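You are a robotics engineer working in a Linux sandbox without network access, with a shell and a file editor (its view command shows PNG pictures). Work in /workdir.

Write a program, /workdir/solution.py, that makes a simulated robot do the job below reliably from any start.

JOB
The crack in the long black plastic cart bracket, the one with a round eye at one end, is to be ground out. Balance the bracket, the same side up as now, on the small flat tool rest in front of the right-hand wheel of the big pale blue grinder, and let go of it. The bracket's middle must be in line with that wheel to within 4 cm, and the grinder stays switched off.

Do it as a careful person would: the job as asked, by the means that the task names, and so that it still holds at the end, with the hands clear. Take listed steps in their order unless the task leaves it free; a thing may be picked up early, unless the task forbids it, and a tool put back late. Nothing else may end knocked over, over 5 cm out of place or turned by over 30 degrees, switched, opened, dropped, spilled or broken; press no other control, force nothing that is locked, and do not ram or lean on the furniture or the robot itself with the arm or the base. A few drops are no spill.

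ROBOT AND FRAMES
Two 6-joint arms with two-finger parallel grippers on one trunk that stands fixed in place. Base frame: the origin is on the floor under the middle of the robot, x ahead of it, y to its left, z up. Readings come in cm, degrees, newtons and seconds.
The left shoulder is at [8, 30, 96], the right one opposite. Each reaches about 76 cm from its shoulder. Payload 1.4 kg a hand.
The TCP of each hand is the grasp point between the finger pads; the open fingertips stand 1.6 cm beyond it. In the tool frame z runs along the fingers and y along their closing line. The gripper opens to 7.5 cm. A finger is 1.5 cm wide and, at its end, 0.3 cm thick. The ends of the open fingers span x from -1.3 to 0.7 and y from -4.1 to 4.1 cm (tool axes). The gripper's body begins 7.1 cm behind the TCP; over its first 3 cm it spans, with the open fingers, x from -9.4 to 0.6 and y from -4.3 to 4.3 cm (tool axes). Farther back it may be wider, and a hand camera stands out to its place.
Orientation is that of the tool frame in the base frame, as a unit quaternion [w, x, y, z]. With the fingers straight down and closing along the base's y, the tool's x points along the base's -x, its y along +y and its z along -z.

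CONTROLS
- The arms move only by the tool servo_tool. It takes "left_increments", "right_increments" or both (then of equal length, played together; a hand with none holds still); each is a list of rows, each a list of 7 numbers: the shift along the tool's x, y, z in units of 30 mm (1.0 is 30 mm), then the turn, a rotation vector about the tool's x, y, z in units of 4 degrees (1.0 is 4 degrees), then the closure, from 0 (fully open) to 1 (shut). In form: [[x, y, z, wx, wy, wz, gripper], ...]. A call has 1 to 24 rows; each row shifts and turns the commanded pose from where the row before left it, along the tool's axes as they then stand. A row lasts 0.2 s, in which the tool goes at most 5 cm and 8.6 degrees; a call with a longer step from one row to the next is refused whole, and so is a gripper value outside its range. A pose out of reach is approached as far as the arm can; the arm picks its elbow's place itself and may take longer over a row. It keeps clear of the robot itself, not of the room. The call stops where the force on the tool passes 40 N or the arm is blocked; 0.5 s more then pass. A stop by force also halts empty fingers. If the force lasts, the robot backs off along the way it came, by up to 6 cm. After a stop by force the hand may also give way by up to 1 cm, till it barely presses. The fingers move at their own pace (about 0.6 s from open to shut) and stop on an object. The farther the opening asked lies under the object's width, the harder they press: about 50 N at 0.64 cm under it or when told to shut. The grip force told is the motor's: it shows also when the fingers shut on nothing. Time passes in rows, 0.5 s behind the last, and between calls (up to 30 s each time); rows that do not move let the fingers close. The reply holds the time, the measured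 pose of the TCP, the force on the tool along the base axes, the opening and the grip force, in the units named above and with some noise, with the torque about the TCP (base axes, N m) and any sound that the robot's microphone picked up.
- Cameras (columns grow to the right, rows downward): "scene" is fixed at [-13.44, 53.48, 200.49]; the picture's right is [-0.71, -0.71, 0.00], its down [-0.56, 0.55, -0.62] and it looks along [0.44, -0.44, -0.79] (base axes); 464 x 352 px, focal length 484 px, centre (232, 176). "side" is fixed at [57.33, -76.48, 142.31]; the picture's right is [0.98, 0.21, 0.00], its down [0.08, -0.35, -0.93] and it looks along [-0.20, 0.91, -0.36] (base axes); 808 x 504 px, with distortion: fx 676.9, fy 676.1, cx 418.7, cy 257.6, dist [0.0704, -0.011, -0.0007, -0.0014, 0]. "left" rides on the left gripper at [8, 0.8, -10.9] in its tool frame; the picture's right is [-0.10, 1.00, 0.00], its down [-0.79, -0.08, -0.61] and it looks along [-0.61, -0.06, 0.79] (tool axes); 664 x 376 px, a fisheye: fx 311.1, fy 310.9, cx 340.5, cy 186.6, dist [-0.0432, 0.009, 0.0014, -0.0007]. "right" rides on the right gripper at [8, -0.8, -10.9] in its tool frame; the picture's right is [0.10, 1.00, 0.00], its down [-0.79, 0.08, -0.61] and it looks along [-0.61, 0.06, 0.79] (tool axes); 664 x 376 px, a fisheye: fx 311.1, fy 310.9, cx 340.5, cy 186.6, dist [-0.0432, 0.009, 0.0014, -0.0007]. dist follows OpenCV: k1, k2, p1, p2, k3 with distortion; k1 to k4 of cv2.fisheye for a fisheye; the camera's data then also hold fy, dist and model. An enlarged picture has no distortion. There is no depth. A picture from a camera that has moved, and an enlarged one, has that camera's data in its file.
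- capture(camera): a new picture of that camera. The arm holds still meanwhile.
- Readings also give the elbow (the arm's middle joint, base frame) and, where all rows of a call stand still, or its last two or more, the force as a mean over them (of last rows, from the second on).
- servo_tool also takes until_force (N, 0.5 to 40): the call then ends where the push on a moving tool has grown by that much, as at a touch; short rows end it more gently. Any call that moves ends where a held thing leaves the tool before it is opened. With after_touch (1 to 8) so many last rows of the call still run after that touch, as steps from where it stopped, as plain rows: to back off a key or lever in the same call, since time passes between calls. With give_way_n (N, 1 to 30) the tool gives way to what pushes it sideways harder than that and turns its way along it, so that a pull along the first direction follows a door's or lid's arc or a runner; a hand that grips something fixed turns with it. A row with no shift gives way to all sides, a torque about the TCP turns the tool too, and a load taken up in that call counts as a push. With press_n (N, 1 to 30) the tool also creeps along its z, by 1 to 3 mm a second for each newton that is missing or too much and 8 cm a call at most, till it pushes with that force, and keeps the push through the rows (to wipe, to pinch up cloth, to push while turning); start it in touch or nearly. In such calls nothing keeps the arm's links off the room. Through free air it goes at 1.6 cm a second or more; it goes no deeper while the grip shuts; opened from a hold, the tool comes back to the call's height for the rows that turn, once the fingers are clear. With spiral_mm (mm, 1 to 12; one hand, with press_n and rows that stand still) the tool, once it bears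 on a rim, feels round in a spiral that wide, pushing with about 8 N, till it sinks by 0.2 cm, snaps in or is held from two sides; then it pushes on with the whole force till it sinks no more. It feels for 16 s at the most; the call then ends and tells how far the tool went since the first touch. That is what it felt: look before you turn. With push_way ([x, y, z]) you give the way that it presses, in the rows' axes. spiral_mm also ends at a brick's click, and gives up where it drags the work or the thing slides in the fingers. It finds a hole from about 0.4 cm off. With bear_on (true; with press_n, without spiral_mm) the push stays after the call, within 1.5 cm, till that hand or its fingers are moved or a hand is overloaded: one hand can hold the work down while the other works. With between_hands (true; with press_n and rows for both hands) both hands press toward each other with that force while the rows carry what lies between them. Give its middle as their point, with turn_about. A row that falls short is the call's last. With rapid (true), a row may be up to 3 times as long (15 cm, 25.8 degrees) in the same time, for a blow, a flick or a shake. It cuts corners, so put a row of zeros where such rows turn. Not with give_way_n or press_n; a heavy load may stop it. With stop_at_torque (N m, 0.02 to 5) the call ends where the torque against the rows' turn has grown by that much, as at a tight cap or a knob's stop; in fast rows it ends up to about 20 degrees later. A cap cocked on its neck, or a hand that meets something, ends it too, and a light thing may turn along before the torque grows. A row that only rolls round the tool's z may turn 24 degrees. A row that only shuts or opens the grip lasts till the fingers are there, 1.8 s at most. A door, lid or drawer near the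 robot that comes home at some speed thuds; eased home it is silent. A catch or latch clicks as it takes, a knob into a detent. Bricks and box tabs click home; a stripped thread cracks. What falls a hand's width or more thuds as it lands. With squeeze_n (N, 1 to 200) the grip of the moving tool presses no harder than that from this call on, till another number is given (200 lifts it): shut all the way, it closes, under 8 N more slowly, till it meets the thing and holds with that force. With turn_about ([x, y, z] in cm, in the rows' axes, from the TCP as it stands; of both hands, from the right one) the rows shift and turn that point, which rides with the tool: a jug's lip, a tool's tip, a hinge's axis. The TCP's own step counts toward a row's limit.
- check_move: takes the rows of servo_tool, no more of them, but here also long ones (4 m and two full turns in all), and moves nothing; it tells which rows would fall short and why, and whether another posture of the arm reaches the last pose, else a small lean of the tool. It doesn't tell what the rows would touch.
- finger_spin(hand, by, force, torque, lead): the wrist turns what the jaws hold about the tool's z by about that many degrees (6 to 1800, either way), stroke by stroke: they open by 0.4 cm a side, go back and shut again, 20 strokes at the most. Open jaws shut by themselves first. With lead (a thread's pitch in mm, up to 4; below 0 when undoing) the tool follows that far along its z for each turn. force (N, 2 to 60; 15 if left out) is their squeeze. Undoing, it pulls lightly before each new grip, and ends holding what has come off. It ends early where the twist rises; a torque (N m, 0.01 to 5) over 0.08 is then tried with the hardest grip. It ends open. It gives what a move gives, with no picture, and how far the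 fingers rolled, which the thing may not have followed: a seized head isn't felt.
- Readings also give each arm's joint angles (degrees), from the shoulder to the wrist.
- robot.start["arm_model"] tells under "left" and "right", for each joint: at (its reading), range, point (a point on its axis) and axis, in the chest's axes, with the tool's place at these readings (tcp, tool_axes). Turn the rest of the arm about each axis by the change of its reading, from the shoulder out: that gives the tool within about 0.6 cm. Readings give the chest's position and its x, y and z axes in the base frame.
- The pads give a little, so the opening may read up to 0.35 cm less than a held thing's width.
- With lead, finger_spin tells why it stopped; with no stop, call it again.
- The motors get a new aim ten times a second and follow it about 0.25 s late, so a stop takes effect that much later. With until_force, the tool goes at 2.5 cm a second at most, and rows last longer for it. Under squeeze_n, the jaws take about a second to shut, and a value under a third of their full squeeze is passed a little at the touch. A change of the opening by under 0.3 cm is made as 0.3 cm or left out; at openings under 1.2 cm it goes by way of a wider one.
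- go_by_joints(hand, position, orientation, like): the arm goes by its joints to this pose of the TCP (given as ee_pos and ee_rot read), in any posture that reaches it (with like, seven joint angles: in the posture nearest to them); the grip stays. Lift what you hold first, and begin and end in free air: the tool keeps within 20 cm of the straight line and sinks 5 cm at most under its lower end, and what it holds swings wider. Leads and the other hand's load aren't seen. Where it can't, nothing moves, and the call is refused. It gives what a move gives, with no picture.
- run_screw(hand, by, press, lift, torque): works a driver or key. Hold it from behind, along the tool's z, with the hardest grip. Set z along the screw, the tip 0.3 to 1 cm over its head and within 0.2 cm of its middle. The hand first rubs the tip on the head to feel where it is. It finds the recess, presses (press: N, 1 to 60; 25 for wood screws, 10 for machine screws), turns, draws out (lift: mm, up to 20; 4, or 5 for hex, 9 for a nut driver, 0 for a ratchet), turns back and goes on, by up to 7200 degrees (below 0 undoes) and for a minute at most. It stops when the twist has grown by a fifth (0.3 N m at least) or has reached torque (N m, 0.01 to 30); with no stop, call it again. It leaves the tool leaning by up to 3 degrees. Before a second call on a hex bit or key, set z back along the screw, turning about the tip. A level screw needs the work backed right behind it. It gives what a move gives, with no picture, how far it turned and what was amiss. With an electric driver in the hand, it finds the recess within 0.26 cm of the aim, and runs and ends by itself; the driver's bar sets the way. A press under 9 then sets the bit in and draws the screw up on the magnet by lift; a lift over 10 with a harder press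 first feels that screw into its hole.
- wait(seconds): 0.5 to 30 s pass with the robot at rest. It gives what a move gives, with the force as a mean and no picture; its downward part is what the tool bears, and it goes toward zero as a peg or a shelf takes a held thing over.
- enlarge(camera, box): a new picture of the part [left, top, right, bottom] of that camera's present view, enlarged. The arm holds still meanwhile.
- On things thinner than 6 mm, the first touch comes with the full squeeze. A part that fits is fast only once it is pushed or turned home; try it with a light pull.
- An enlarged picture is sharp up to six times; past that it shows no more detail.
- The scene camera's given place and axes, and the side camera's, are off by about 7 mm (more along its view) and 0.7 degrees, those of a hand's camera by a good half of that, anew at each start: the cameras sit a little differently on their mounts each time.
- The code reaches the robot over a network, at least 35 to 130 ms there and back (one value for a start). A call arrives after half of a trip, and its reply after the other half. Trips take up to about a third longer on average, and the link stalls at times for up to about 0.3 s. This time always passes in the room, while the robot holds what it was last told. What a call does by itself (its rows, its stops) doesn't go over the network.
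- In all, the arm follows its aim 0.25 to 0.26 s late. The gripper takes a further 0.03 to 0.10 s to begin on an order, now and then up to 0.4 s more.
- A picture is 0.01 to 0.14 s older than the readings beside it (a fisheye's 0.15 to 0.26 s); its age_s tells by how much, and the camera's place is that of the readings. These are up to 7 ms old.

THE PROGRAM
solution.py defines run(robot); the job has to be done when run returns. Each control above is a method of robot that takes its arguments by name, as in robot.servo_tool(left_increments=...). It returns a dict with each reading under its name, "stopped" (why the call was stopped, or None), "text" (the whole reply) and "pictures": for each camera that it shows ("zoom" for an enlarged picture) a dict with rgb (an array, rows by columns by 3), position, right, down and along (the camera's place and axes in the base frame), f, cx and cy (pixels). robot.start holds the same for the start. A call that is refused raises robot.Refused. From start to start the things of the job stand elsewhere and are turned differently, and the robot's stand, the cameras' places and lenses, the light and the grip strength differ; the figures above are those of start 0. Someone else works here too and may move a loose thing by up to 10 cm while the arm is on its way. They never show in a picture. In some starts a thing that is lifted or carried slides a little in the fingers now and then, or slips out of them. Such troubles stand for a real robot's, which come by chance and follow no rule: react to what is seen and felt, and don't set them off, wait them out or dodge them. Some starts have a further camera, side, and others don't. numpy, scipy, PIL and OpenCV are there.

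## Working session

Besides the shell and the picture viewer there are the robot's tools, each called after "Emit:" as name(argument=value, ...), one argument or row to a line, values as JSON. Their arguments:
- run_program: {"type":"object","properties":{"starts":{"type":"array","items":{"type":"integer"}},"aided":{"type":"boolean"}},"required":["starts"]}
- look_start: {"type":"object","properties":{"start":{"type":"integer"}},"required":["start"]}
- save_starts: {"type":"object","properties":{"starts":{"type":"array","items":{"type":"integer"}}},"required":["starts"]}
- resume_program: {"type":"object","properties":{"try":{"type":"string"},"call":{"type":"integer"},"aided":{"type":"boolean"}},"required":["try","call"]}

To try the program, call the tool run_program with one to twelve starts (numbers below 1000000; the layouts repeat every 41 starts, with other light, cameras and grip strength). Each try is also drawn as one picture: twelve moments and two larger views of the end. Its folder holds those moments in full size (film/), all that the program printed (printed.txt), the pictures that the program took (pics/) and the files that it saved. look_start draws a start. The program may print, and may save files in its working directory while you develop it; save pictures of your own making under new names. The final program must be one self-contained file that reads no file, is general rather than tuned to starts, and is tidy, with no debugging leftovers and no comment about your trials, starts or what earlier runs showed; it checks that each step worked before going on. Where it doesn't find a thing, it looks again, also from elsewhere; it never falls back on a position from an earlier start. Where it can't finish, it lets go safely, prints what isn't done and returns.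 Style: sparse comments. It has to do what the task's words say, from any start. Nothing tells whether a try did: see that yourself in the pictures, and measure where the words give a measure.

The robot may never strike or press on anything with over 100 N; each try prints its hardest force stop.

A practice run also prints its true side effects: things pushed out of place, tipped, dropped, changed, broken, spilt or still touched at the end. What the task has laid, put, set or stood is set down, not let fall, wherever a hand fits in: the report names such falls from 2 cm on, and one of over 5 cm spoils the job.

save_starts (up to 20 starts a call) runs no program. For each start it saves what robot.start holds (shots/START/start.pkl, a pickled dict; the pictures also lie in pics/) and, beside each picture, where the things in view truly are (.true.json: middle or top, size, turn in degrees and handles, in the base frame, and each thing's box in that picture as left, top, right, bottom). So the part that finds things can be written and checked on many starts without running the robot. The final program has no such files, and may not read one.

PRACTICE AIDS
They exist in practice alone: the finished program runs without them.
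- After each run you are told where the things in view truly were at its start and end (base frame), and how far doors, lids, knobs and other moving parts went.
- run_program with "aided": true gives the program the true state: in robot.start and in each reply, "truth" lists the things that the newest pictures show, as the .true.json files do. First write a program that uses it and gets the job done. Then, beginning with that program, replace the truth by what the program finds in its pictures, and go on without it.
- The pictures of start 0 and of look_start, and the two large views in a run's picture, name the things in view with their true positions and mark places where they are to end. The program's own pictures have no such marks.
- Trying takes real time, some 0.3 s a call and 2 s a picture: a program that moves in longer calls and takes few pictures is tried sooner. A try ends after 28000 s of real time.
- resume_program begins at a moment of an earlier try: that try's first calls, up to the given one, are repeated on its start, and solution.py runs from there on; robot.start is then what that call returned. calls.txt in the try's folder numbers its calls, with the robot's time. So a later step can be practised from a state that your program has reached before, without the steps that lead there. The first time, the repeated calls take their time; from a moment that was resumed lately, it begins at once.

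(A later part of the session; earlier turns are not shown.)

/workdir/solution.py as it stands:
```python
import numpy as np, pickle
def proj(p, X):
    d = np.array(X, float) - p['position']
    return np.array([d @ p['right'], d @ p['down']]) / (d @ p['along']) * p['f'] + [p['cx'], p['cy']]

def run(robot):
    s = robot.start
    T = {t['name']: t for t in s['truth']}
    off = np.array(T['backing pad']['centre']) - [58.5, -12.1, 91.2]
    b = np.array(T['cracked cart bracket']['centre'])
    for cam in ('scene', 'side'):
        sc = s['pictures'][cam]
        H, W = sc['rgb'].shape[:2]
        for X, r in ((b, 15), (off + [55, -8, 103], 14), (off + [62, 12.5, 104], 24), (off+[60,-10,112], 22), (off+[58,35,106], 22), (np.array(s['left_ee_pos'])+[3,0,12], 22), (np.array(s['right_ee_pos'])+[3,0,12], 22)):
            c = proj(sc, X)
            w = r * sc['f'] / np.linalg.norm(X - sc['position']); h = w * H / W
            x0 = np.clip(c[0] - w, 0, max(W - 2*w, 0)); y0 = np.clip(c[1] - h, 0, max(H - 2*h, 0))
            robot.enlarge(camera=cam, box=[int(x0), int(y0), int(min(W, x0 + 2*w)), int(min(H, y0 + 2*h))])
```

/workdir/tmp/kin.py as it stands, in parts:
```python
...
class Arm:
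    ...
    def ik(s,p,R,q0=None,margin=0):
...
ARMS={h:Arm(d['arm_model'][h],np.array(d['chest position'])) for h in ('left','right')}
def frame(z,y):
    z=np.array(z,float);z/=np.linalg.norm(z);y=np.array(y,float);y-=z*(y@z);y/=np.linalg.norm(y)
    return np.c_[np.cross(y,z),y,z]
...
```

Emit:
run_program(
  starts=[0,1,4,9],
  aided=true,
)

```text
start 0: the program ran to its end; ended at 1 s after 14 calls; force stops 0; side effects: none; picture: runs/006_start0/film.png
truly, at the start (base frame, cm): cracked cart bracket middle [54.6, 5.8, 91.9], turned -83.0 degrees; drill bit middle [54.8, -28.1, 90.2], turned 6.0 degrees; drill bit middle [55.0, -28.7, 90.2], turned 6.0 degrees; drill bit middle [55.1, -29.4, 90.2], turned 6.0 degrees; drill bit middle [55.2, -30.0, 90.2], turned 6.0 degrees; drill bit middle [55.3, -30.7, 90.2], turned 6.0 degrees; drill bit middle [55.4, -31.4, 90.2], turned 6.0 degrees; drill bit middle [55.6, -32.0, 90.2], turned 6.0 degrees; plastic offcut middle [61.0, -31.9, 90.2], turned -122.0 degrees; backing pad middle [58.5, -12.1, 91.2], turned -90.0 degrees; hex nut middle [66.1, -30.2, 90.9], turned 17.0 degrees; shallow tin middle [67.0, -29.4, 91.5], turned -90.0 degrees; tap wrench middle [63.7, -43.8, 91.9], turned -60.0 degrees; big grinder switch middle [57.3, 12.5, 94.2], turned to -25.0 degrees (shut -25.0, open 25.0); brass cap middle [72.4, -23.9, 90.4], turned -90.0 degrees; gusset plate middle [70.5, -14.0, 90.1], turned -50.0 degrees
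truly, at the end (base frame, cm): cracked cart bracket middle [54.6, 5.8, 91.9], turned -83.0 degrees; drill bit middle [54.8, -28.1, 90.2], turned 6.0 degrees; drill bit middle [55.0, -28.7, 90.2], turned 6.0 degrees; drill bit middle [55.1, -29.4, 90.2], turned 6.0 degrees; drill bit middle [55.2, -30.0, 90.2], turned 6.0 degrees; drill bit middle [55.3, -30.7, 90.2], turned 6.0 degrees; drill bit middle [55.4, -31.4, 90.2], turned 6.0 degrees; drill bit middle [55.6, -32.0, 90.2], turned 6.0 degrees; plastic offcut middle [61.0, -31.9, 90.2], turned -122.0 degrees; backing pad middle [58.5, -12.1, 91.2], turned -90.0 degrees; hex nut middle [66.1, -30.2, 90.9], turned 17.0 degrees; shallow tin middle [67.0, -29.4, 91.5], turned -90.0 degrees; tap wrench middle [63.7, -43.8, 91.9], turned -60.0 degrees; big grinder switch middle [57.3, 12.5, 94.2], turned to -25.0 degrees (shut -25.0, open 25.0); brass cap middle [72.4, -23.9, 90.4], turned -90.0 degrees; gusset plate middle [70.5, -14.0, 90.1], turned -50.0 degrees
truly, parts that move: big grinder switch turns from -25 (shut) to 25 (open) degrees: -25 at the start, -25 to -25 on the way, -25 at the end

start 1: the program ran to its end; ended at 1 s after 14 calls; force stops 0; side effects: none; picture: runs/006_start1/film.png
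truly, at the start (base frame, cm): cracked cart bracket middle [48.7, 15.0, 91.9], turned 89.0 degrees; drill bit middle [50.0, -28.7, 90.2], turned 6.0 degrees; drill bit middle [49.8, -28.1, 90.2], turned 6.0 degrees; drill bit middle [50.1, -29.4, 90.2], turned 6.0 degrees; drill bit middle [50.2, -30.0, 90.2], turned 6.0 degrees; drill bit middle [50.3, -30.7, 90.2], turned 6.0 degrees; drill bit middle [50.4, -31.4, 90.2], turned 6.0 degrees; drill bit middle [50.6, -32.0, 90.2], turned 6.0 degrees; plastic offcut middle [56.0, -31.9, 90.2], turned -122.0 degrees; thread die middle [54.4, -43.5, 90.4], turned -90.0 degrees; shallow tin middle [62.0, -29.4, 91.5], turned -90.0 degrees; backing pad middle [53.5, -12.1, 91.2], turned -90.0 degrees; tap wrench middle [58.7, -43.8, 91.9], turned -60.0 degrees; brass cap middle [67.4, -23.9, 90.4], turned -90.0 degrees; big grinder switch middle [52.3, 12.5, 94.2], turned to -25.0 degrees (shut -25.0, open 25.0); gusset plate middle [65.5, -14.0, 90.1], turned -50.0 degrees
truly, at the end (base frame, cm): cracked cart bracket middle [48.7, 15.0, 91.9], turned 89.0 degrees; drill bit middle [50.0, -28.7, 90.2], turned 6.0 degrees; drill bit middle [49.8, -28.1, 90.2], turned 6.0 degrees; drill bit middle [50.1, -29.4, 90.2], turned 6.0 degrees; drill bit middle [50.2, -30.0, 90.2], turned 6.0 degrees; drill bit middle [50.3, -30.7, 90.2], turned 6.0 degrees; drill bit middle [50.4, -31.4, 90.2], turned 6.0 degrees; drill bit middle [50.6, -32.0, 90.2], turned 6.0 degrees; plastic offcut middle [56.0, -31.9, 90.2], turned -122.0 degrees; thread die middle [54.4, -43.5, 90.4], turned -90.0 degrees; shallow tin middle [62.0, -29.4, 91.5], turned -90.0 degrees; backing pad middle [53.5, -12.1, 91.2], turned -90.0 degrees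; tap wrench middle [58.7, -43.8, 91.9], turned -60.0 degrees; brass cap middle [67.4, -23.9, 90.4], turned -90.0 degrees; big grinder switch middle [52.3, 12.5, 94.2], turned to -25.0 degrees (shut -25.0, open 25.0); gusset plate middle [65.5, -14.0, 90.1], turned -50.0 degrees
truly, parts that move: big grinder switch turns from -25 (shut) to 25 (open) degrees: -25 at the start, -25 to -25 on the way, -25 at the end

start 4: the program ran to its end; ended at 2 s after 14 calls; force stops 0; side effects: none; picture: runs/006_start4/film.png
truly, at the start (base frame, cm): cracked cart bracket middle [58.8, 12.6, 91.9], turned 92.0 degrees; drill bit middle [59.8, -28.1, 90.2], turned 6.0 degrees; drill bit middle [60.0, -28.7, 90.2], turned 6.0 degrees; drill bit middle [60.1, -29.4, 90.2], turned 6.0 degrees; drill bit middle [60.2, -30.0, 90.2], turned 6.0 degrees; drill bit middle [60.3, -30.7, 90.2], turned 6.0 degrees; drill bit middle [60.4, -31.4, 90.2], turned 6.0 degrees; drill bit middle [60.6, -32.0, 90.2], turned 6.0 degrees; plastic offcut middle [66.0, -31.9, 90.2], turned -122.0 degrees; thread die middle [64.4, -43.5, 90.4], turned -90.0 degrees; big grinder switch middle [62.3, 12.5, 94.2], turned to -25.0 degrees (shut -25.0, open 25.0); backing pad middle [63.5, -12.1, 91.2], turned -90.0 degrees; hex nut middle [71.1, -30.2, 90.9], turned 17.0 degrees; tap wrench middle [68.7, -43.8, 91.9], turned -60.0 degrees; shallow tin middle [72.0, -29.4, 91.5], turned -90.0 degrees; big grinder left eye shield middle [61.3, 37.0, 114.5], turned to -48.0 degrees (shut -48.0, open 160.0)
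truly, at the end (base frame, cm): cracked cart bracket middle [58.8, 12.6, 91.9], turned 92.0 degrees; drill bit middle [59.8, -28.1, 90.2], turned 6.0 degrees; drill bit middle [60.0, -28.7, 90.2], turned 6.0 degrees; drill bit middle [60.1, -29.4, 90.2], turned 6.0 degrees; drill bit middle [60.2, -30.0, 90.2], turned 6.0 degrees; drill bit middle [60.3, -30.7, 90.2], turned 6.0 degrees; drill bit middle [60.4, -31.4, 90.2], turned 6.0 degrees; drill bit middle [60.6, -32.0, 90.2], turned 6.0 degrees; plastic offcut middle [66.0, -31.9, 90.2], turned -122.0 degrees; thread die middle [64.4, -43.5, 90.4], turned -90.0 degrees; big grinder switch middle [62.3, 12.5, 94.2], turned to -25.0 degrees (shut -25.0, open 25.0); backing pad middle [63.5, -12.1, 91.2], turned -90.0 degrees; hex nut middle [71.1, -30.2, 90.9], turned 17.0 degrees; tap wrench middle [68.7, -43.8, 91.9], turned -60.0 degrees; shallow tin middle [72.0, -29.4, 91.5], turned -90.0 degrees; big grinder left eye shield middle [61.3, 37.0, 114.5], turned to -48.0 degrees (shut -48.0, open 160.0)
truly, parts that move: big grinder switch turns from -25 (shut) to 25 (open) degrees: -25 at the start, -25 to -25 on the way, -25 at the end; big grinder left eye shield turns from -48 (shut) to 160 (open) degrees: -48 at the start, -48 to -48 on the way, -48 at the end

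start 9: the program ran to its end; ended at 1 s after 14 calls; force stops 0; side effects: none; picture: runs/006_start9/film.png
truly, at the start (base frame, cm): cracked cart bracket middle [55.3, 5.9, 91.9], turned 88.0 degrees; drill bit middle [54.8, -28.1, 90.2], turned 6.0 degrees; drill bit middle [55.0, -28.7, 90.2], turned 6.0 degrees; drill bit middle [55.1, -29.4, 90.2], turned 6.0 degrees; drill bit middle [55.2, -30.0, 90.2], turned 6.0 degrees; drill bit middle [55.3, -30.7, 90.2], turned 6.0 degrees; drill bit middle [55.4, -31.4, 90.2], turned 6.0 degrees; drill bit middle [55.6, -32.0, 90.2], turned 6.0 degrees; plastic offcut middle [61.0, -31.9, 90.2], turned -122.0 degrees; thread die middle [59.4, -43.5, 90.4], turned -90.0 degrees; backing pad middle [58.5, -12.1, 91.2], turned -90.0 degrees; hex nut middle [66.1, -30.2, 90.9], turned 17.0 degrees; shallow tin middle [67.0, -29.4, 91.5], turned -90.0 degrees; tap wrench middle [63.7, -43.8, 91.9], turned -60.0 degrees; big grinder switch middle [57.3, 12.5, 94.2], turned to -25.0 degrees (shut -25.0, open 25.0); brass cap middle [72.4, -23.9, 90.4], turned -90.0 degrees
truly, at the end (base frame, cm): cracked cart bracket middle [55.3, 5.9, 91.9], turned 88.0 degrees; drill bit middle [54.8, -28.1, 90.2], turned 6.0 degrees; drill bit middle [55.0, -28.7, 90.2], turned 6.0 degrees; drill bit middle [55.1, -29.4, 90.2], turned 6.0 degrees; drill bit middle [55.2, -30.0, 90.2], turned 6.0 degrees; drill bit middle [55.3, -30.7, 90.2], turned 6.0 degrees; drill bit middle [55.4, -31.4, 90.2], turned 6.0 degrees; drill bit middle [55.6, -32.0, 90.2], turned 6.0 degrees; plastic offcut middle [61.0, -31.9, 90.2], turned -122.0 degrees; thread die middle [59.4, -43.5, 90.4], turned -90.0 degrees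; backing pad middle [58.5, -12.1, 91.2], turned -90.0 degrees; hex nut middle [66.1, -30.2, 90.9], turned 17.0 degrees; shallow tin middle [67.0, -29.4, 91.5], turned -90.0 degrees; tap wrench middle [63.7, -43.8, 91.9], turned -60.0 degrees; big grinder switch middle [57.3, 12.5, 94.2], turned to -25.0 degrees (shut -25.0, open 25.0); brass cap middle [72.4, -23.9, 90.4], turned -90.0 degrees
truly, parts that move: big grinder switch turns from -25 (shut) to 25 (open) degrees: -25 at the start, -25 to -25 on the way, -25 at the end
```

```bash
cd /workdir; cat > tmp/m.py <<'E'
import sys,cv2,numpy as np
# m.py out cols scale gamma files...
out,cols,sc,g=sys.argv[1],int(sys.argv[2]),float(sys.argv[3]),float(sys.argv[4])
ims=[]
for f in sys.argv[5:]:
    im=cv2.imread(f); im=(255*(im/255)**g).astype('uint8')
    im=cv2.resize(im,None,fx=sc,fy=sc,interpolation=cv2.INTER_AREA if sc<1 else cv2.INTER_CUBIC)
    cv2.putText(im,f.split('/')[1][-9:]+' '+f.split('/')[-1][:-4],(3,12),0,0.4,(0,255,255),1); ims.append(im)
h=max(i.shape[0] for i in ims);w=max(i.shape[1] for i in ims)
ims=[cv2.copyMakeBorder(i,0,h-i.shape[0],0,w-i.shape[1],0) for i in ims]
while len(ims)%cols: ims.append(ims[0]*0)
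cv2.imwrite(out,np.vstack([np.hstack(ims[i:i+cols]) for i in range(0,len(ims),cols)]))
E
python3 tmp/m.py tmp/a.png 2 1 0.6 runs/006_start0/pics/009_zoom.png runs/006_start4/pics/009_zoom.png runs/006_start1/pics/008_zoom.png runs/006_start1/pics/013_zoom.png runs/006_start4/pics/013_zoom.png runs/006_start9/pics/009_zoom.png
```

```text
(no output)
```

View /workdir/tmp/a.png

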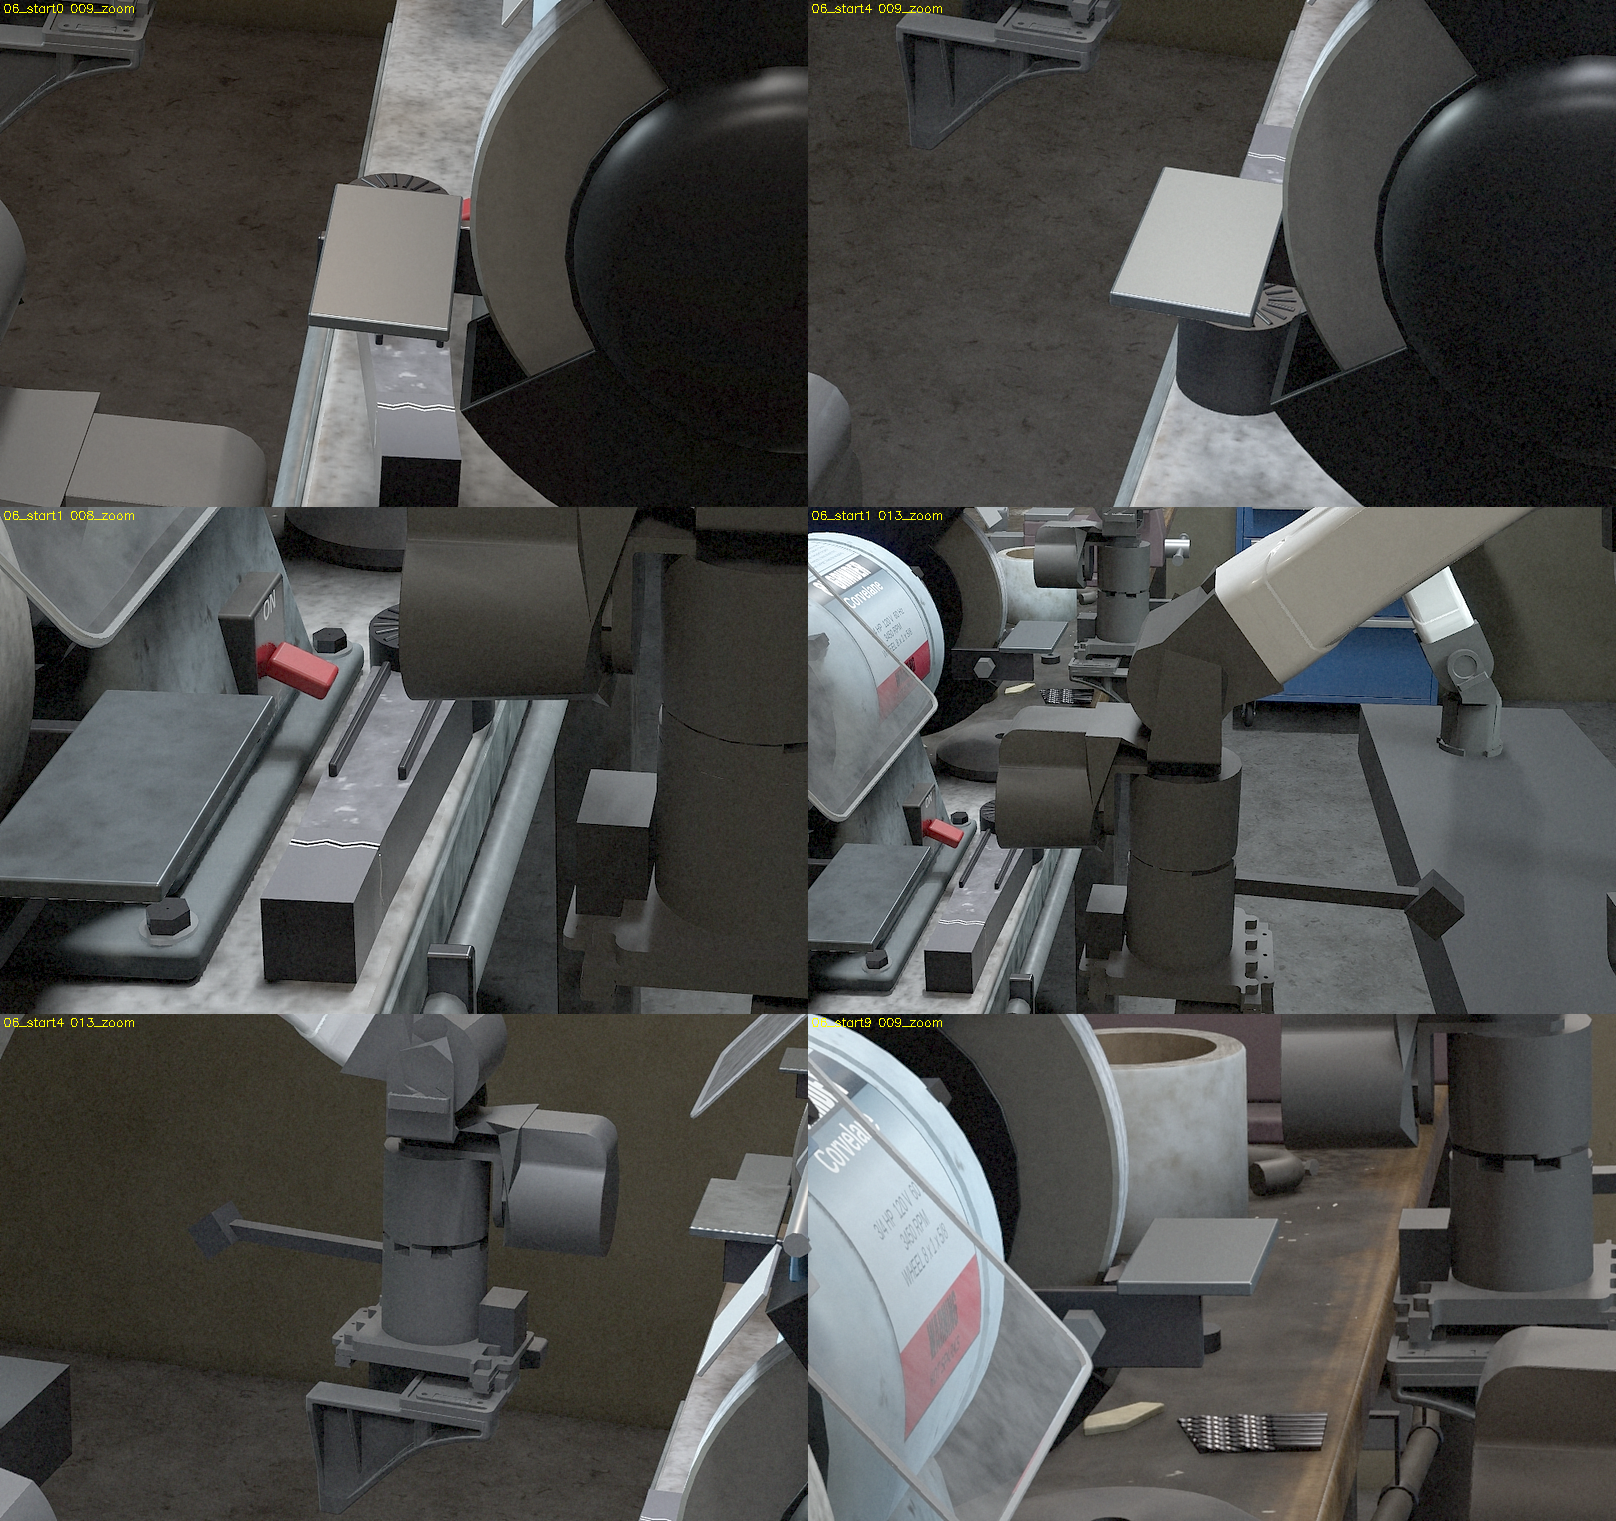

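```bash
cd /workdir; python3 tmp/m.py tmp/a.png 3 1.35 0.6 runs/006_start{0,4,9}/pics/001_zoom.png runs/006_start{0,4,9}/pics/003_zoom.png runs/006_start{0,4,9}/pics/004_zoom.png
```

```text
(no output)
```

View /workdir/tmp/a.png

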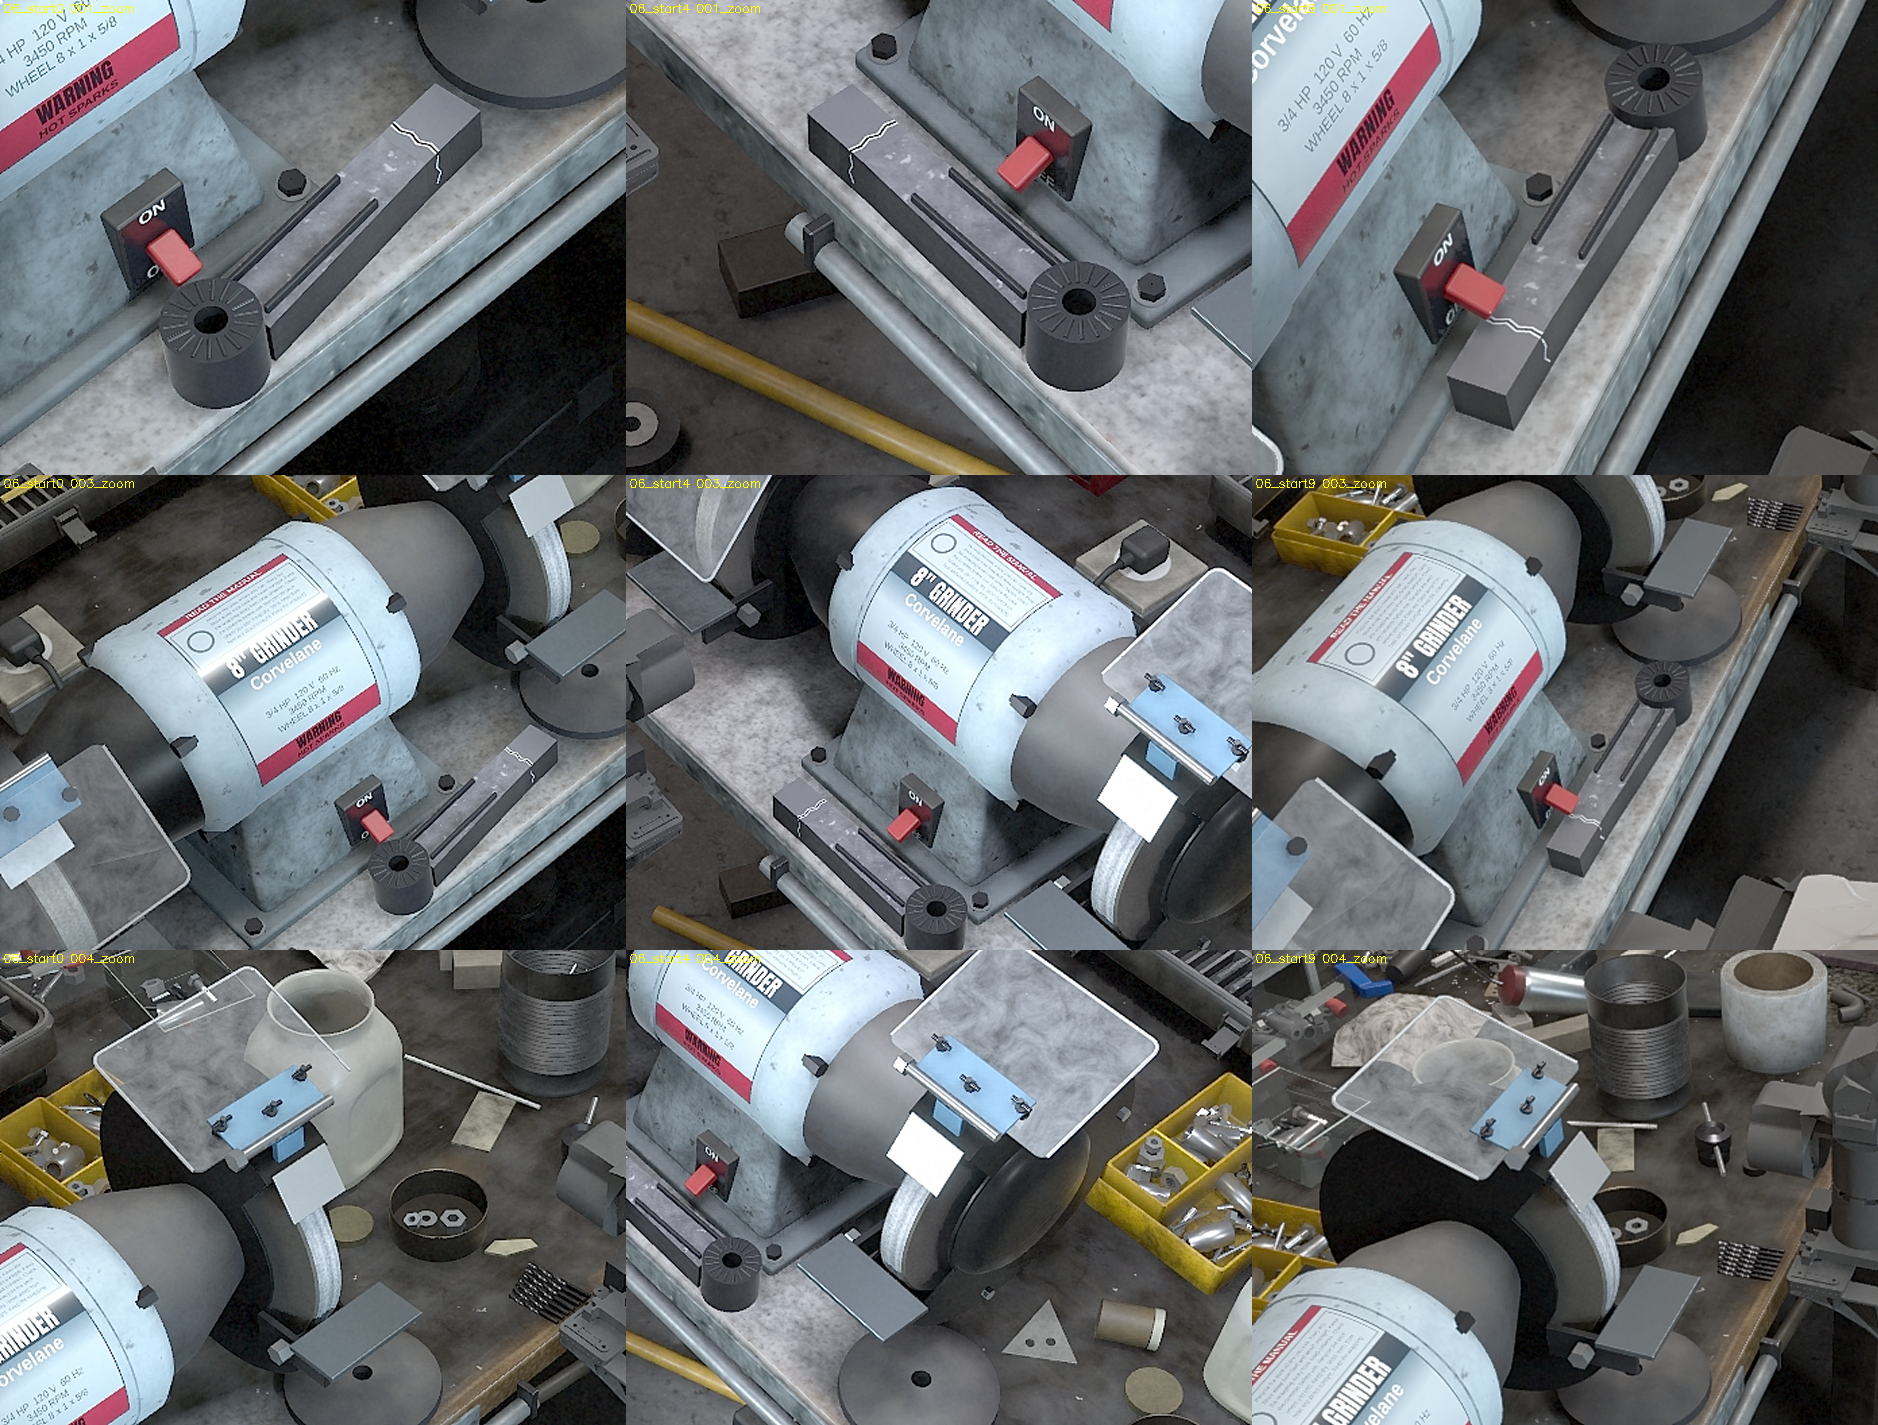

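```bash
cd /workdir; cat > tmp/ba.py <<'E'
import numpy as np, json
from scipy.optimize import least_squares
from scipy.spatial.transform import Rotation as Rot
np.set_printoptions(precision=2,suppress=True,linewidth=200)
OFF={0:(0,0),1:(-5,0),4:(5,0),9:(0,0)}
BR={0:(54.6,5.8,-83),1:(48.7,15,89),4:(58.8,12.6,92),9:(55.3,5.9,88)}
obs=[]
def add(st,pic,ox,oy,sc,**k):
    for n,(u,v) in k.items(): obs.append((st,pic,n,(u-ox+.5)/sc-.5,(v-oy+.5)/sc-.5))
add(0,1,0,0,1.35,eye=(211,319),tailfar=(435,84),tailnear=(481,117),boltR=(291,181))
add(4,1,626,0,1.35,eye=(1079,303),tailfar=(853,84),tailnear=(808,112),boltR=(1152,287),boltL=(884,45))
add(9,1,1252,0,1.35,eye=(1654,78),tailfar=(1448,377),tailnear=(1507,397),boltR=(1539,185))
add(0,3,0,475,1.35,l1=(258,762),r1=(377,683),l0=(263,787),r0=(381,703),l3=(157,631),r3=(263,566),boltL=(253,925))
add(4,3,626,475,1.35,l1=(858,640),r1=(958,716),l0=(857,661),r0=(955,740),l3=(954,514),r3=(1062,591))
add(9,3,1252,475,1.35,l1=(1457,765),r1=(1529,656),l0=(1466,787),r0=(1534,677),l3=(1307,657),r3=(1405,552))
add(0,4,0,950,1.35,il=(292,1348),ol=(326,1381),or_=(421,1311),ir=(388,1281),pad=(361,1373),dBL=(294,1223),dBR=(345,1190),dTL=(273,1177),dTR=(325,1144))
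add(4,4,626,950,1.35,il=(843,1231),ol=(797,1264),or_=(883,1337),ir=(927,1302),pad=(920,1378),dBL=(887,1162),dBR=(935,1197),dTL=(915,1112),dTR=(964,1148))
add(9,4,1252,950,1.35,il=(1595,1342),ol=(1643,1357),or_=(1700,1277),ir=(1653,1265))
add(0,9,0,0,1,ol=(336,184),il=(463,196),ir=(450,319),or_=(310,315),tailnear=(382,457),tailfar=(461,460))
add(4,9,808,0,1,ol=(1165,167),il=(1282,185),ir=(1254,309),or_=(1111,290))
add(9,9,808,1014,1,il=(1116,1283),ol=(1252,1285),or_=(1277,1219),ir=(1160,1218))
add(1,1,0,0,1.7,eye=(522,464),tailnear=(205,137),tailfar=(276,107),boltR=(691,497),boltL=(361,100))
add(1,2,789,0,1.7,ol=(1060,191),il=(1191,121),ir=(1396,358),or_=(1264,432),pad=(1372,526),dBR=(1440,68))
add(1,8,0,507,1,tailfar=(261,897),tailnear=(355,905),boltL=(168,906),boltR=(329,633))
def cam(st,pic):
    f=f'runs/006_start{st}/pics/{pic:03d}_zoom.json' if not(st==1 and pic<3) else f'runs/005_start1/pics/{pic:03d}_zoom.json'
    return json.load(open(f))
C={(o[0],o[1]):cam(o[0],o[1]) for o in obs}
cams=sorted({(o[0],o[1]>7) for o in obs})
names=sorted({o[2] for o in obs}-{'eye','tailfar','tailnear','pad'})
def pt(x,st,n):
    off=np.r_[OFF[st],0]
    if n=='pad': return np.array([58.5,-12.1,92.4])+off
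    if n in('eye','tailfar','tailnear'):
        bx,by,a=BR[st];a=np.radians(a);u=np.array([np.cos(a),np.sin(a),0]);v=np.array([-u[1],u[0],0]);v*=np.sign(v[0])
        c=np.array([bx,by,90.])
        if n=='eye': return c-7.7*u+[0,0,3.8]
        return c+10.1*u+v*x[0]*(1 if n=='tailfar' else -1)+[0,0,x[1]]
    i=2+6*len(cams)+3*names.index(n);return x[i:i+3]+off
def res(x):
    r=[]
    for st,pic,n,u,v in obs:
        c=C[st,pic];i=2+6*cams.index((st,pic>7))
        R=Rot.from_rotvec(np.radians(x[i+3:i+6])).as_matrix()@np.c_[c['right'],c['down'],c['along']]
        d=R.T@(pt(x,st,n)-c['position']-x[i:i+3])
        r+=list(d[:2]/d[2]*c['f']+[c['cx']-.5,c['cy']-.5]-[u,v])
    return np.r_[r,x[2:2+6*len(cams)]/0.6]
x=np.r_[1.5,2.6,np.zeros(6*len(cams)),np.tile([58,0,100.],len(names))]
s=least_squares(res,x,loss='soft_l1');x=s.x
print('bar',x[:2],'rms',np.sqrt(np.mean(s.fun**2)))
for i,c in enumerate(cams): print(c,x[2+6*i:8+6*i])
for n in names: print(n,pt(x,0,n))
E
python3 tmp/ba.py
```

```text
bar [1.44 2.74] rms 1.8640008616392159
(0, False) [-0.08  1.02  0.45  0.05 -0.17 -0.36]
(0, True) [ 0.22  0.25 -0.08  0.06  0.81 -0.32]
(1, False) [-0.19  0.    0.19  0.17 -0.86  0.42]
(1, True) [ 0.58 -0.14 -0.15 -0.14  0.95 -0.3 ]
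(4, False) [-0.22 -0.02 -0.13 -0.    0.09  0.54]
(4, True) [-0.26 -0.01 -0.11 -0.25  0.18 -0.28]
(9, False) [-0.    0.56  0.13  0.26 -0.12  0.4 ]
(9, True) [-0.16  0.1  -0.29  0.07 -0.32 -0.38]
boltL [58.4  24.47 91.91]
boltR [58.47  4.57 91.79]
dBL [ 57.68  -5.71 112.81]
dBR [ 57.58 -10.34 113.09]
dTL [ 59.63  -5.69 116.04]
dTR [ 59.49 -10.29 116.31]
il [ 56.75  -3.56 103.31]
ir [ 56.67 -12.35 103.48]
l0 [ 58.67  20.34 105.31]
l1 [ 58.79  20.24 107.61]
l3 [ 67.98  20.39 114.79]
ol [ 52.32  -3.48 103.26]
or_ [ 52.31 -12.39 103.38]
r0 [ 59.29   9.65 105.03]
r1 [ 59.34   9.67 107.42]
r3 [ 68.39   9.45 114.42]
```

```bash
cd /workdir; cat > tmp/reach.py <<'E'
from kin import *
def ori(tilt,az): return Rot.from_euler('yz',[-tilt,az],degrees=True).as_matrix()@frame([0,0,-1],[0,1,0])
cases=[('left',[59,13.9,93.4]),('left',[59,3,93.4]),('left',[49,14,93.4]),('left',[49,28,93.4]),('left',[59.1,-5.9,106.7]),('left',[54.1,-5.9,106.7]),('left',[49.1,4,106.7]),('left',[59.1,-0.9,106.7]),
('right',[59,4.9,93.4]),('right',[59,15,93.4]),('right',[54.6,14.7,93.4]),('right',[49,-2,93.4]),('right',[59.1,-15,106.7]),('right',[49.1,-20,106.7]),('right',[59.1,-5.9,106.7]),('right',[59,24,93.4])]
out=[]
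for hand,p in cases:
    L=['%-5s %-26s'%(hand,p)]
    for az in range(-40,41,10):
        row=''
        for t in range(20,86,5):
            q,e=ARMS[hand].ik(np.array(p,float),ori(t,az),margin=2)
            row+=('#' if q[2]>25 else '+') if e<0.1 else '.'
        L.append('%4d %-27s'%(az,row))
    out.append(L)
print('cols tilt 20..85')
for i in range(0,len(out),4):
    for r in zip(*out[i:i+4]): print(''.join(r))
E
cd tmp; python3 reach.py
```

```text
cols tilt 20..85
left  [59, 13.9, 93.4]          left  [59, 3, 93.4]             left  [49, 14, 93.4]            left  [49, 28, 93.4]            
 -40 ..############              -40 ...+##########              -40 ##############              -40 ##############             
 -30 ..############              -30 ...###########              -30 ##############              -30 ##############             
 -20 .+############              -20 ...###########              -20 ##############              -20 ##############             
 -10 .+############              -10 ...+##########              -10 ##############              -10 ##############             
   0 ..############                0 ....##########                0 ##############                0 ##############             
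  10 ..############               10 ....+#########               10 ##############               10 ##############             
  20 ..############               20 .....+########               20 ##############               20 ##############             
  30 ...###########               30 .......+######               30 ##############               30 ##############             
  40 ....##########               40 ...........###               40 ##############               40 ##############             
left  [59.1, -5.9, 106.7]       left  [54.1, -5.9, 106.7]       left  [49.1, 4, 106.7]          left  [59.1, -0.9, 106.7]       
 -40 ........######              -40 ......+#######              -40 ...###########              -40 .......#######             
 -30 ........######              -30 .......#######              -30 ...###########              -30 .......#######             
 -20 ........+#####              -20 .......#######              -20 ...###########              -20 .......#######             
 -10 .........#####              -10 .......#######              -10 ...###########              -10 .......+######             
   0 ..........####                0 ........######                0 ....##########                0 ........######             
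  10 ...........###               10 .........+####               10 ....##########               10 .........#####             
  20 .............#               20 ...........###               20 .....#########               20 ...........###             
  30 ..............               30 .............+               30 .......#######               30 .............#             
  40 ..............               40 ..............               40 ..............               40 ..............             
right [59, 4.9, 93.4]           right [59, 15, 93.4]            right [54.6, 14.7, 93.4]        right [49, -2, 93.4]            
 -40 ..............              -40 ..............              -40 ..............              -40 ....#########.             
 -30 ............##              -30 ..............              -30 ..............              -30 .+############             
 -20 .........+####              -20 ..............              -20 .............+              -20 .#############             
 -10 .......+######              -10 .............+              -10 ...........###              -10 ##############             
   0 ......########                0 ...........###                0 .........#####                0 ##############             
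  10 ......########               10 .........+####               10 ........######               10 ##############             
  20 .....#########               20 .........#####               20 .......#######               20 ##############             
  30 .....#########               30 ........######               30 ......+#######               30 ##############             
  40 .....#########               40 ........######               40 ......########               40 ##############             
right [59.1, -15, 106.7]        right [49.1, -20, 106.7]        right [59.1, -5.9, 106.7]       right [59, 24, 93.4]            
 -40 .........#####              -40 ...###########              -40 ............+#              -40 ..............             
 -30 .......#######              -30 ..############              -30 ..........####              -30 ..............             
 -20 ......########              -20 ..############              -20 ........######              -20 ..............             
 -10 .....#########              -10 .#############              -10 .......#######              -10 ..............             
   0 .....#########                0 .#############                0 ......+#######                0 ..............             
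  10 .....#########               10 .#############               10 ......########               10 ..............             
  20 .....#########               20 .#############               20 ......########               20 ..............             
  30 .....#########               30 .#############               30 ......########               30 .............#             
  40 .....#########               40 .#############               40 ......########               40 ............##             
```

```bash
cd /workdir; cat > tmp/base.py <<'E'
import numpy as np, pickle, json
from scipy.spatial.transform import Rotation as Rot
np.set_printoptions(precision=2,suppress=True,linewidth=200)
DOWN=np.diag([-1.,1,-1])
def ori(tilt,az=0,roll=0): return Rot.from_euler('xyz',[0,-tilt,az],degrees=True).as_matrix()@DOWN@Rot.from_euler('z',roll,degrees=True).as_matrix()
def quat(q): return Rot.from_quat(np.roll(q,-1)).as_matrix()
class Hand:
    def __init__(s,robot,name):
        s.robot,s.name,s.r,s.grip=robot,name,robot.start,0.0
    def get(s,k): return np.array(s.r[f'{s.name}_{k}'])
    @property
    def p(s): return s.get('ee_pos')
    @property
    def R(s): return quat(s.get('ee_rot'))
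    def rows(s,rows,**k):
        for i in range(0,len(rows),24):
            s.r=s.robot.servo_tool(**{s.name+'_increments':[[float(v) for v in r] for r in rows[i:i+24]]},**k)
            if s.r['stopped']: print('STOP',s.r['stopped']); break
    def move(s,p,R=None,step=2.5,turn=5,settle=2,**k):
        p0,R0=s.p,s.R; R=R0 if R is None else R
        w=Rot.from_matrix(R0.T@R).as_rotvec(); d=np.array(p,float)-p0
        n=int(max(1,np.ceil(np.linalg.norm(d)/step),np.ceil(np.degrees(np.linalg.norm(w))/turn)))
        rows=[]
        for i in range(n):
            Ri=R0@Rot.from_rotvec(w*i/n).as_matrix()
            rows.append([*(Ri.T@d/n/3),*(np.degrees(w)/n/4),s.grip])
        s.rows(rows+[[0]*6+[s.grip]]*settle,**k)
        print(s.name,'to',np.array(p),'err',s.p-p,np.degrees(Rot.from_matrix(s.R@R.T).as_rotvec()),'F',s.get('contact_force'),'q',s.get('joint angles'), [l for l in s.r['text'].split('\n') if 'reach' in l])
    def setgrip(s,g,**k):
        s.grip=g; s.rows([[0]*6+[g]]*4,**k)
LOG=[]
def snap(robot,h,cam=None,box=None):
    r=robot.enlarge(camera=cam or h.name,box=box) if box else robot.capture(camera=cam or h.name)
    pic=list(r['pictures'].values())[0]
    LOG.append(dict(cam=cam or h.name,pic=pic,read={k:v for k,v in h.r.items() if k not in('pictures','truth')},truth=r.get('truth')))
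    pickle.dump(LOG,open('log.pkl','wb'))
    return pic
def proj(p, X):
    d = np.array(X, float) - p['position']
    return np.array([d @ p['right'], d @ p['down']]) / (d @ p['along']) * p['f'] + [p['cx'], p['cy']]
def zoom(robot,h,cam,X,r):
    sc=robot.start['pictures'][cam]; H, W = sc['rgb'].shape[:2]
    c = proj(sc, X)
    w = r * sc['f'] / np.linalg.norm(X - sc['position']); hh = w * H / W
    x0 = np.clip(c[0] - w, 0, max(W - 2*w, 0)); y0 = np.clip(c[1] - hh, 0, max(H - 2*hh, 0))
    return snap(robot,h,cam,[int(x0), int(y0), int(min(W, x0 + 2*w)), int(min(H, y0 + 2*hh))])
def truth(robot):
    T = {t['name']: t for t in robot.start['truth']}
    if 'backing pad' in T: off = np.array(T['backing pad']['centre']) - [58.5, -12.1, 91.2]
    else: off=np.array(T['big grinder switch']['pivot'])-[58.4,12.5,94.7]
    b=T['cracked cart bracket']; a=np.radians(b['yaw']); u=np.array([np.cos(a),np.sin(a),0])
    return off,np.array(b['centre'])-7.7*u+[0,0,1.9],u
E
cat tmp/base.py - > solution.py <<'E'
def run(robot):
    off,eye,u=truth(robot)
    h=Hand(robot,'left' if u[1]<0 else 'right'); sg=1 if h.name=='left' else -1
    h.move([27,sg*30,100],ori(20))
    h.move([34+off[0],sg*22,108],ori(45)); snap(robot,h)
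    h.move([38+off[0],eye[1],108],ori(45)); snap(robot,h)
    h.move([44+off[0],eye[1],101],ori(45)); snap(robot,h)
    h.move([42+off[0],eye[1],101],ori(65)); snap(robot,h)
    h.move([46+off[0],eye[1],98],ori(65)); snap(robot,h)
    h.move([49+off[0],eye[1],97],ori(65)); snap(robot,h); zoom(robot,h,'scene',h.p,14)
    h.setgrip(0.5); snap(robot,h)
    h.setgrip(1); snap(robot,h); zoom(robot,h,'scene',h.p,10)
    h.setgrip(0)
    h.move([44+off[0],eye[1],110],ori(65)); snap(robot,h)
    y=-8+off[1]+7*sg
    h.move([44+off[0],y,112],ori(65)); snap(robot,h)
    h.move([50+off[0],y,110],ori(65)); snap(robot,h)
    h.move([42+off[0],y,114],ori(50)); snap(robot,h)
E
```

```text
(no output)
```

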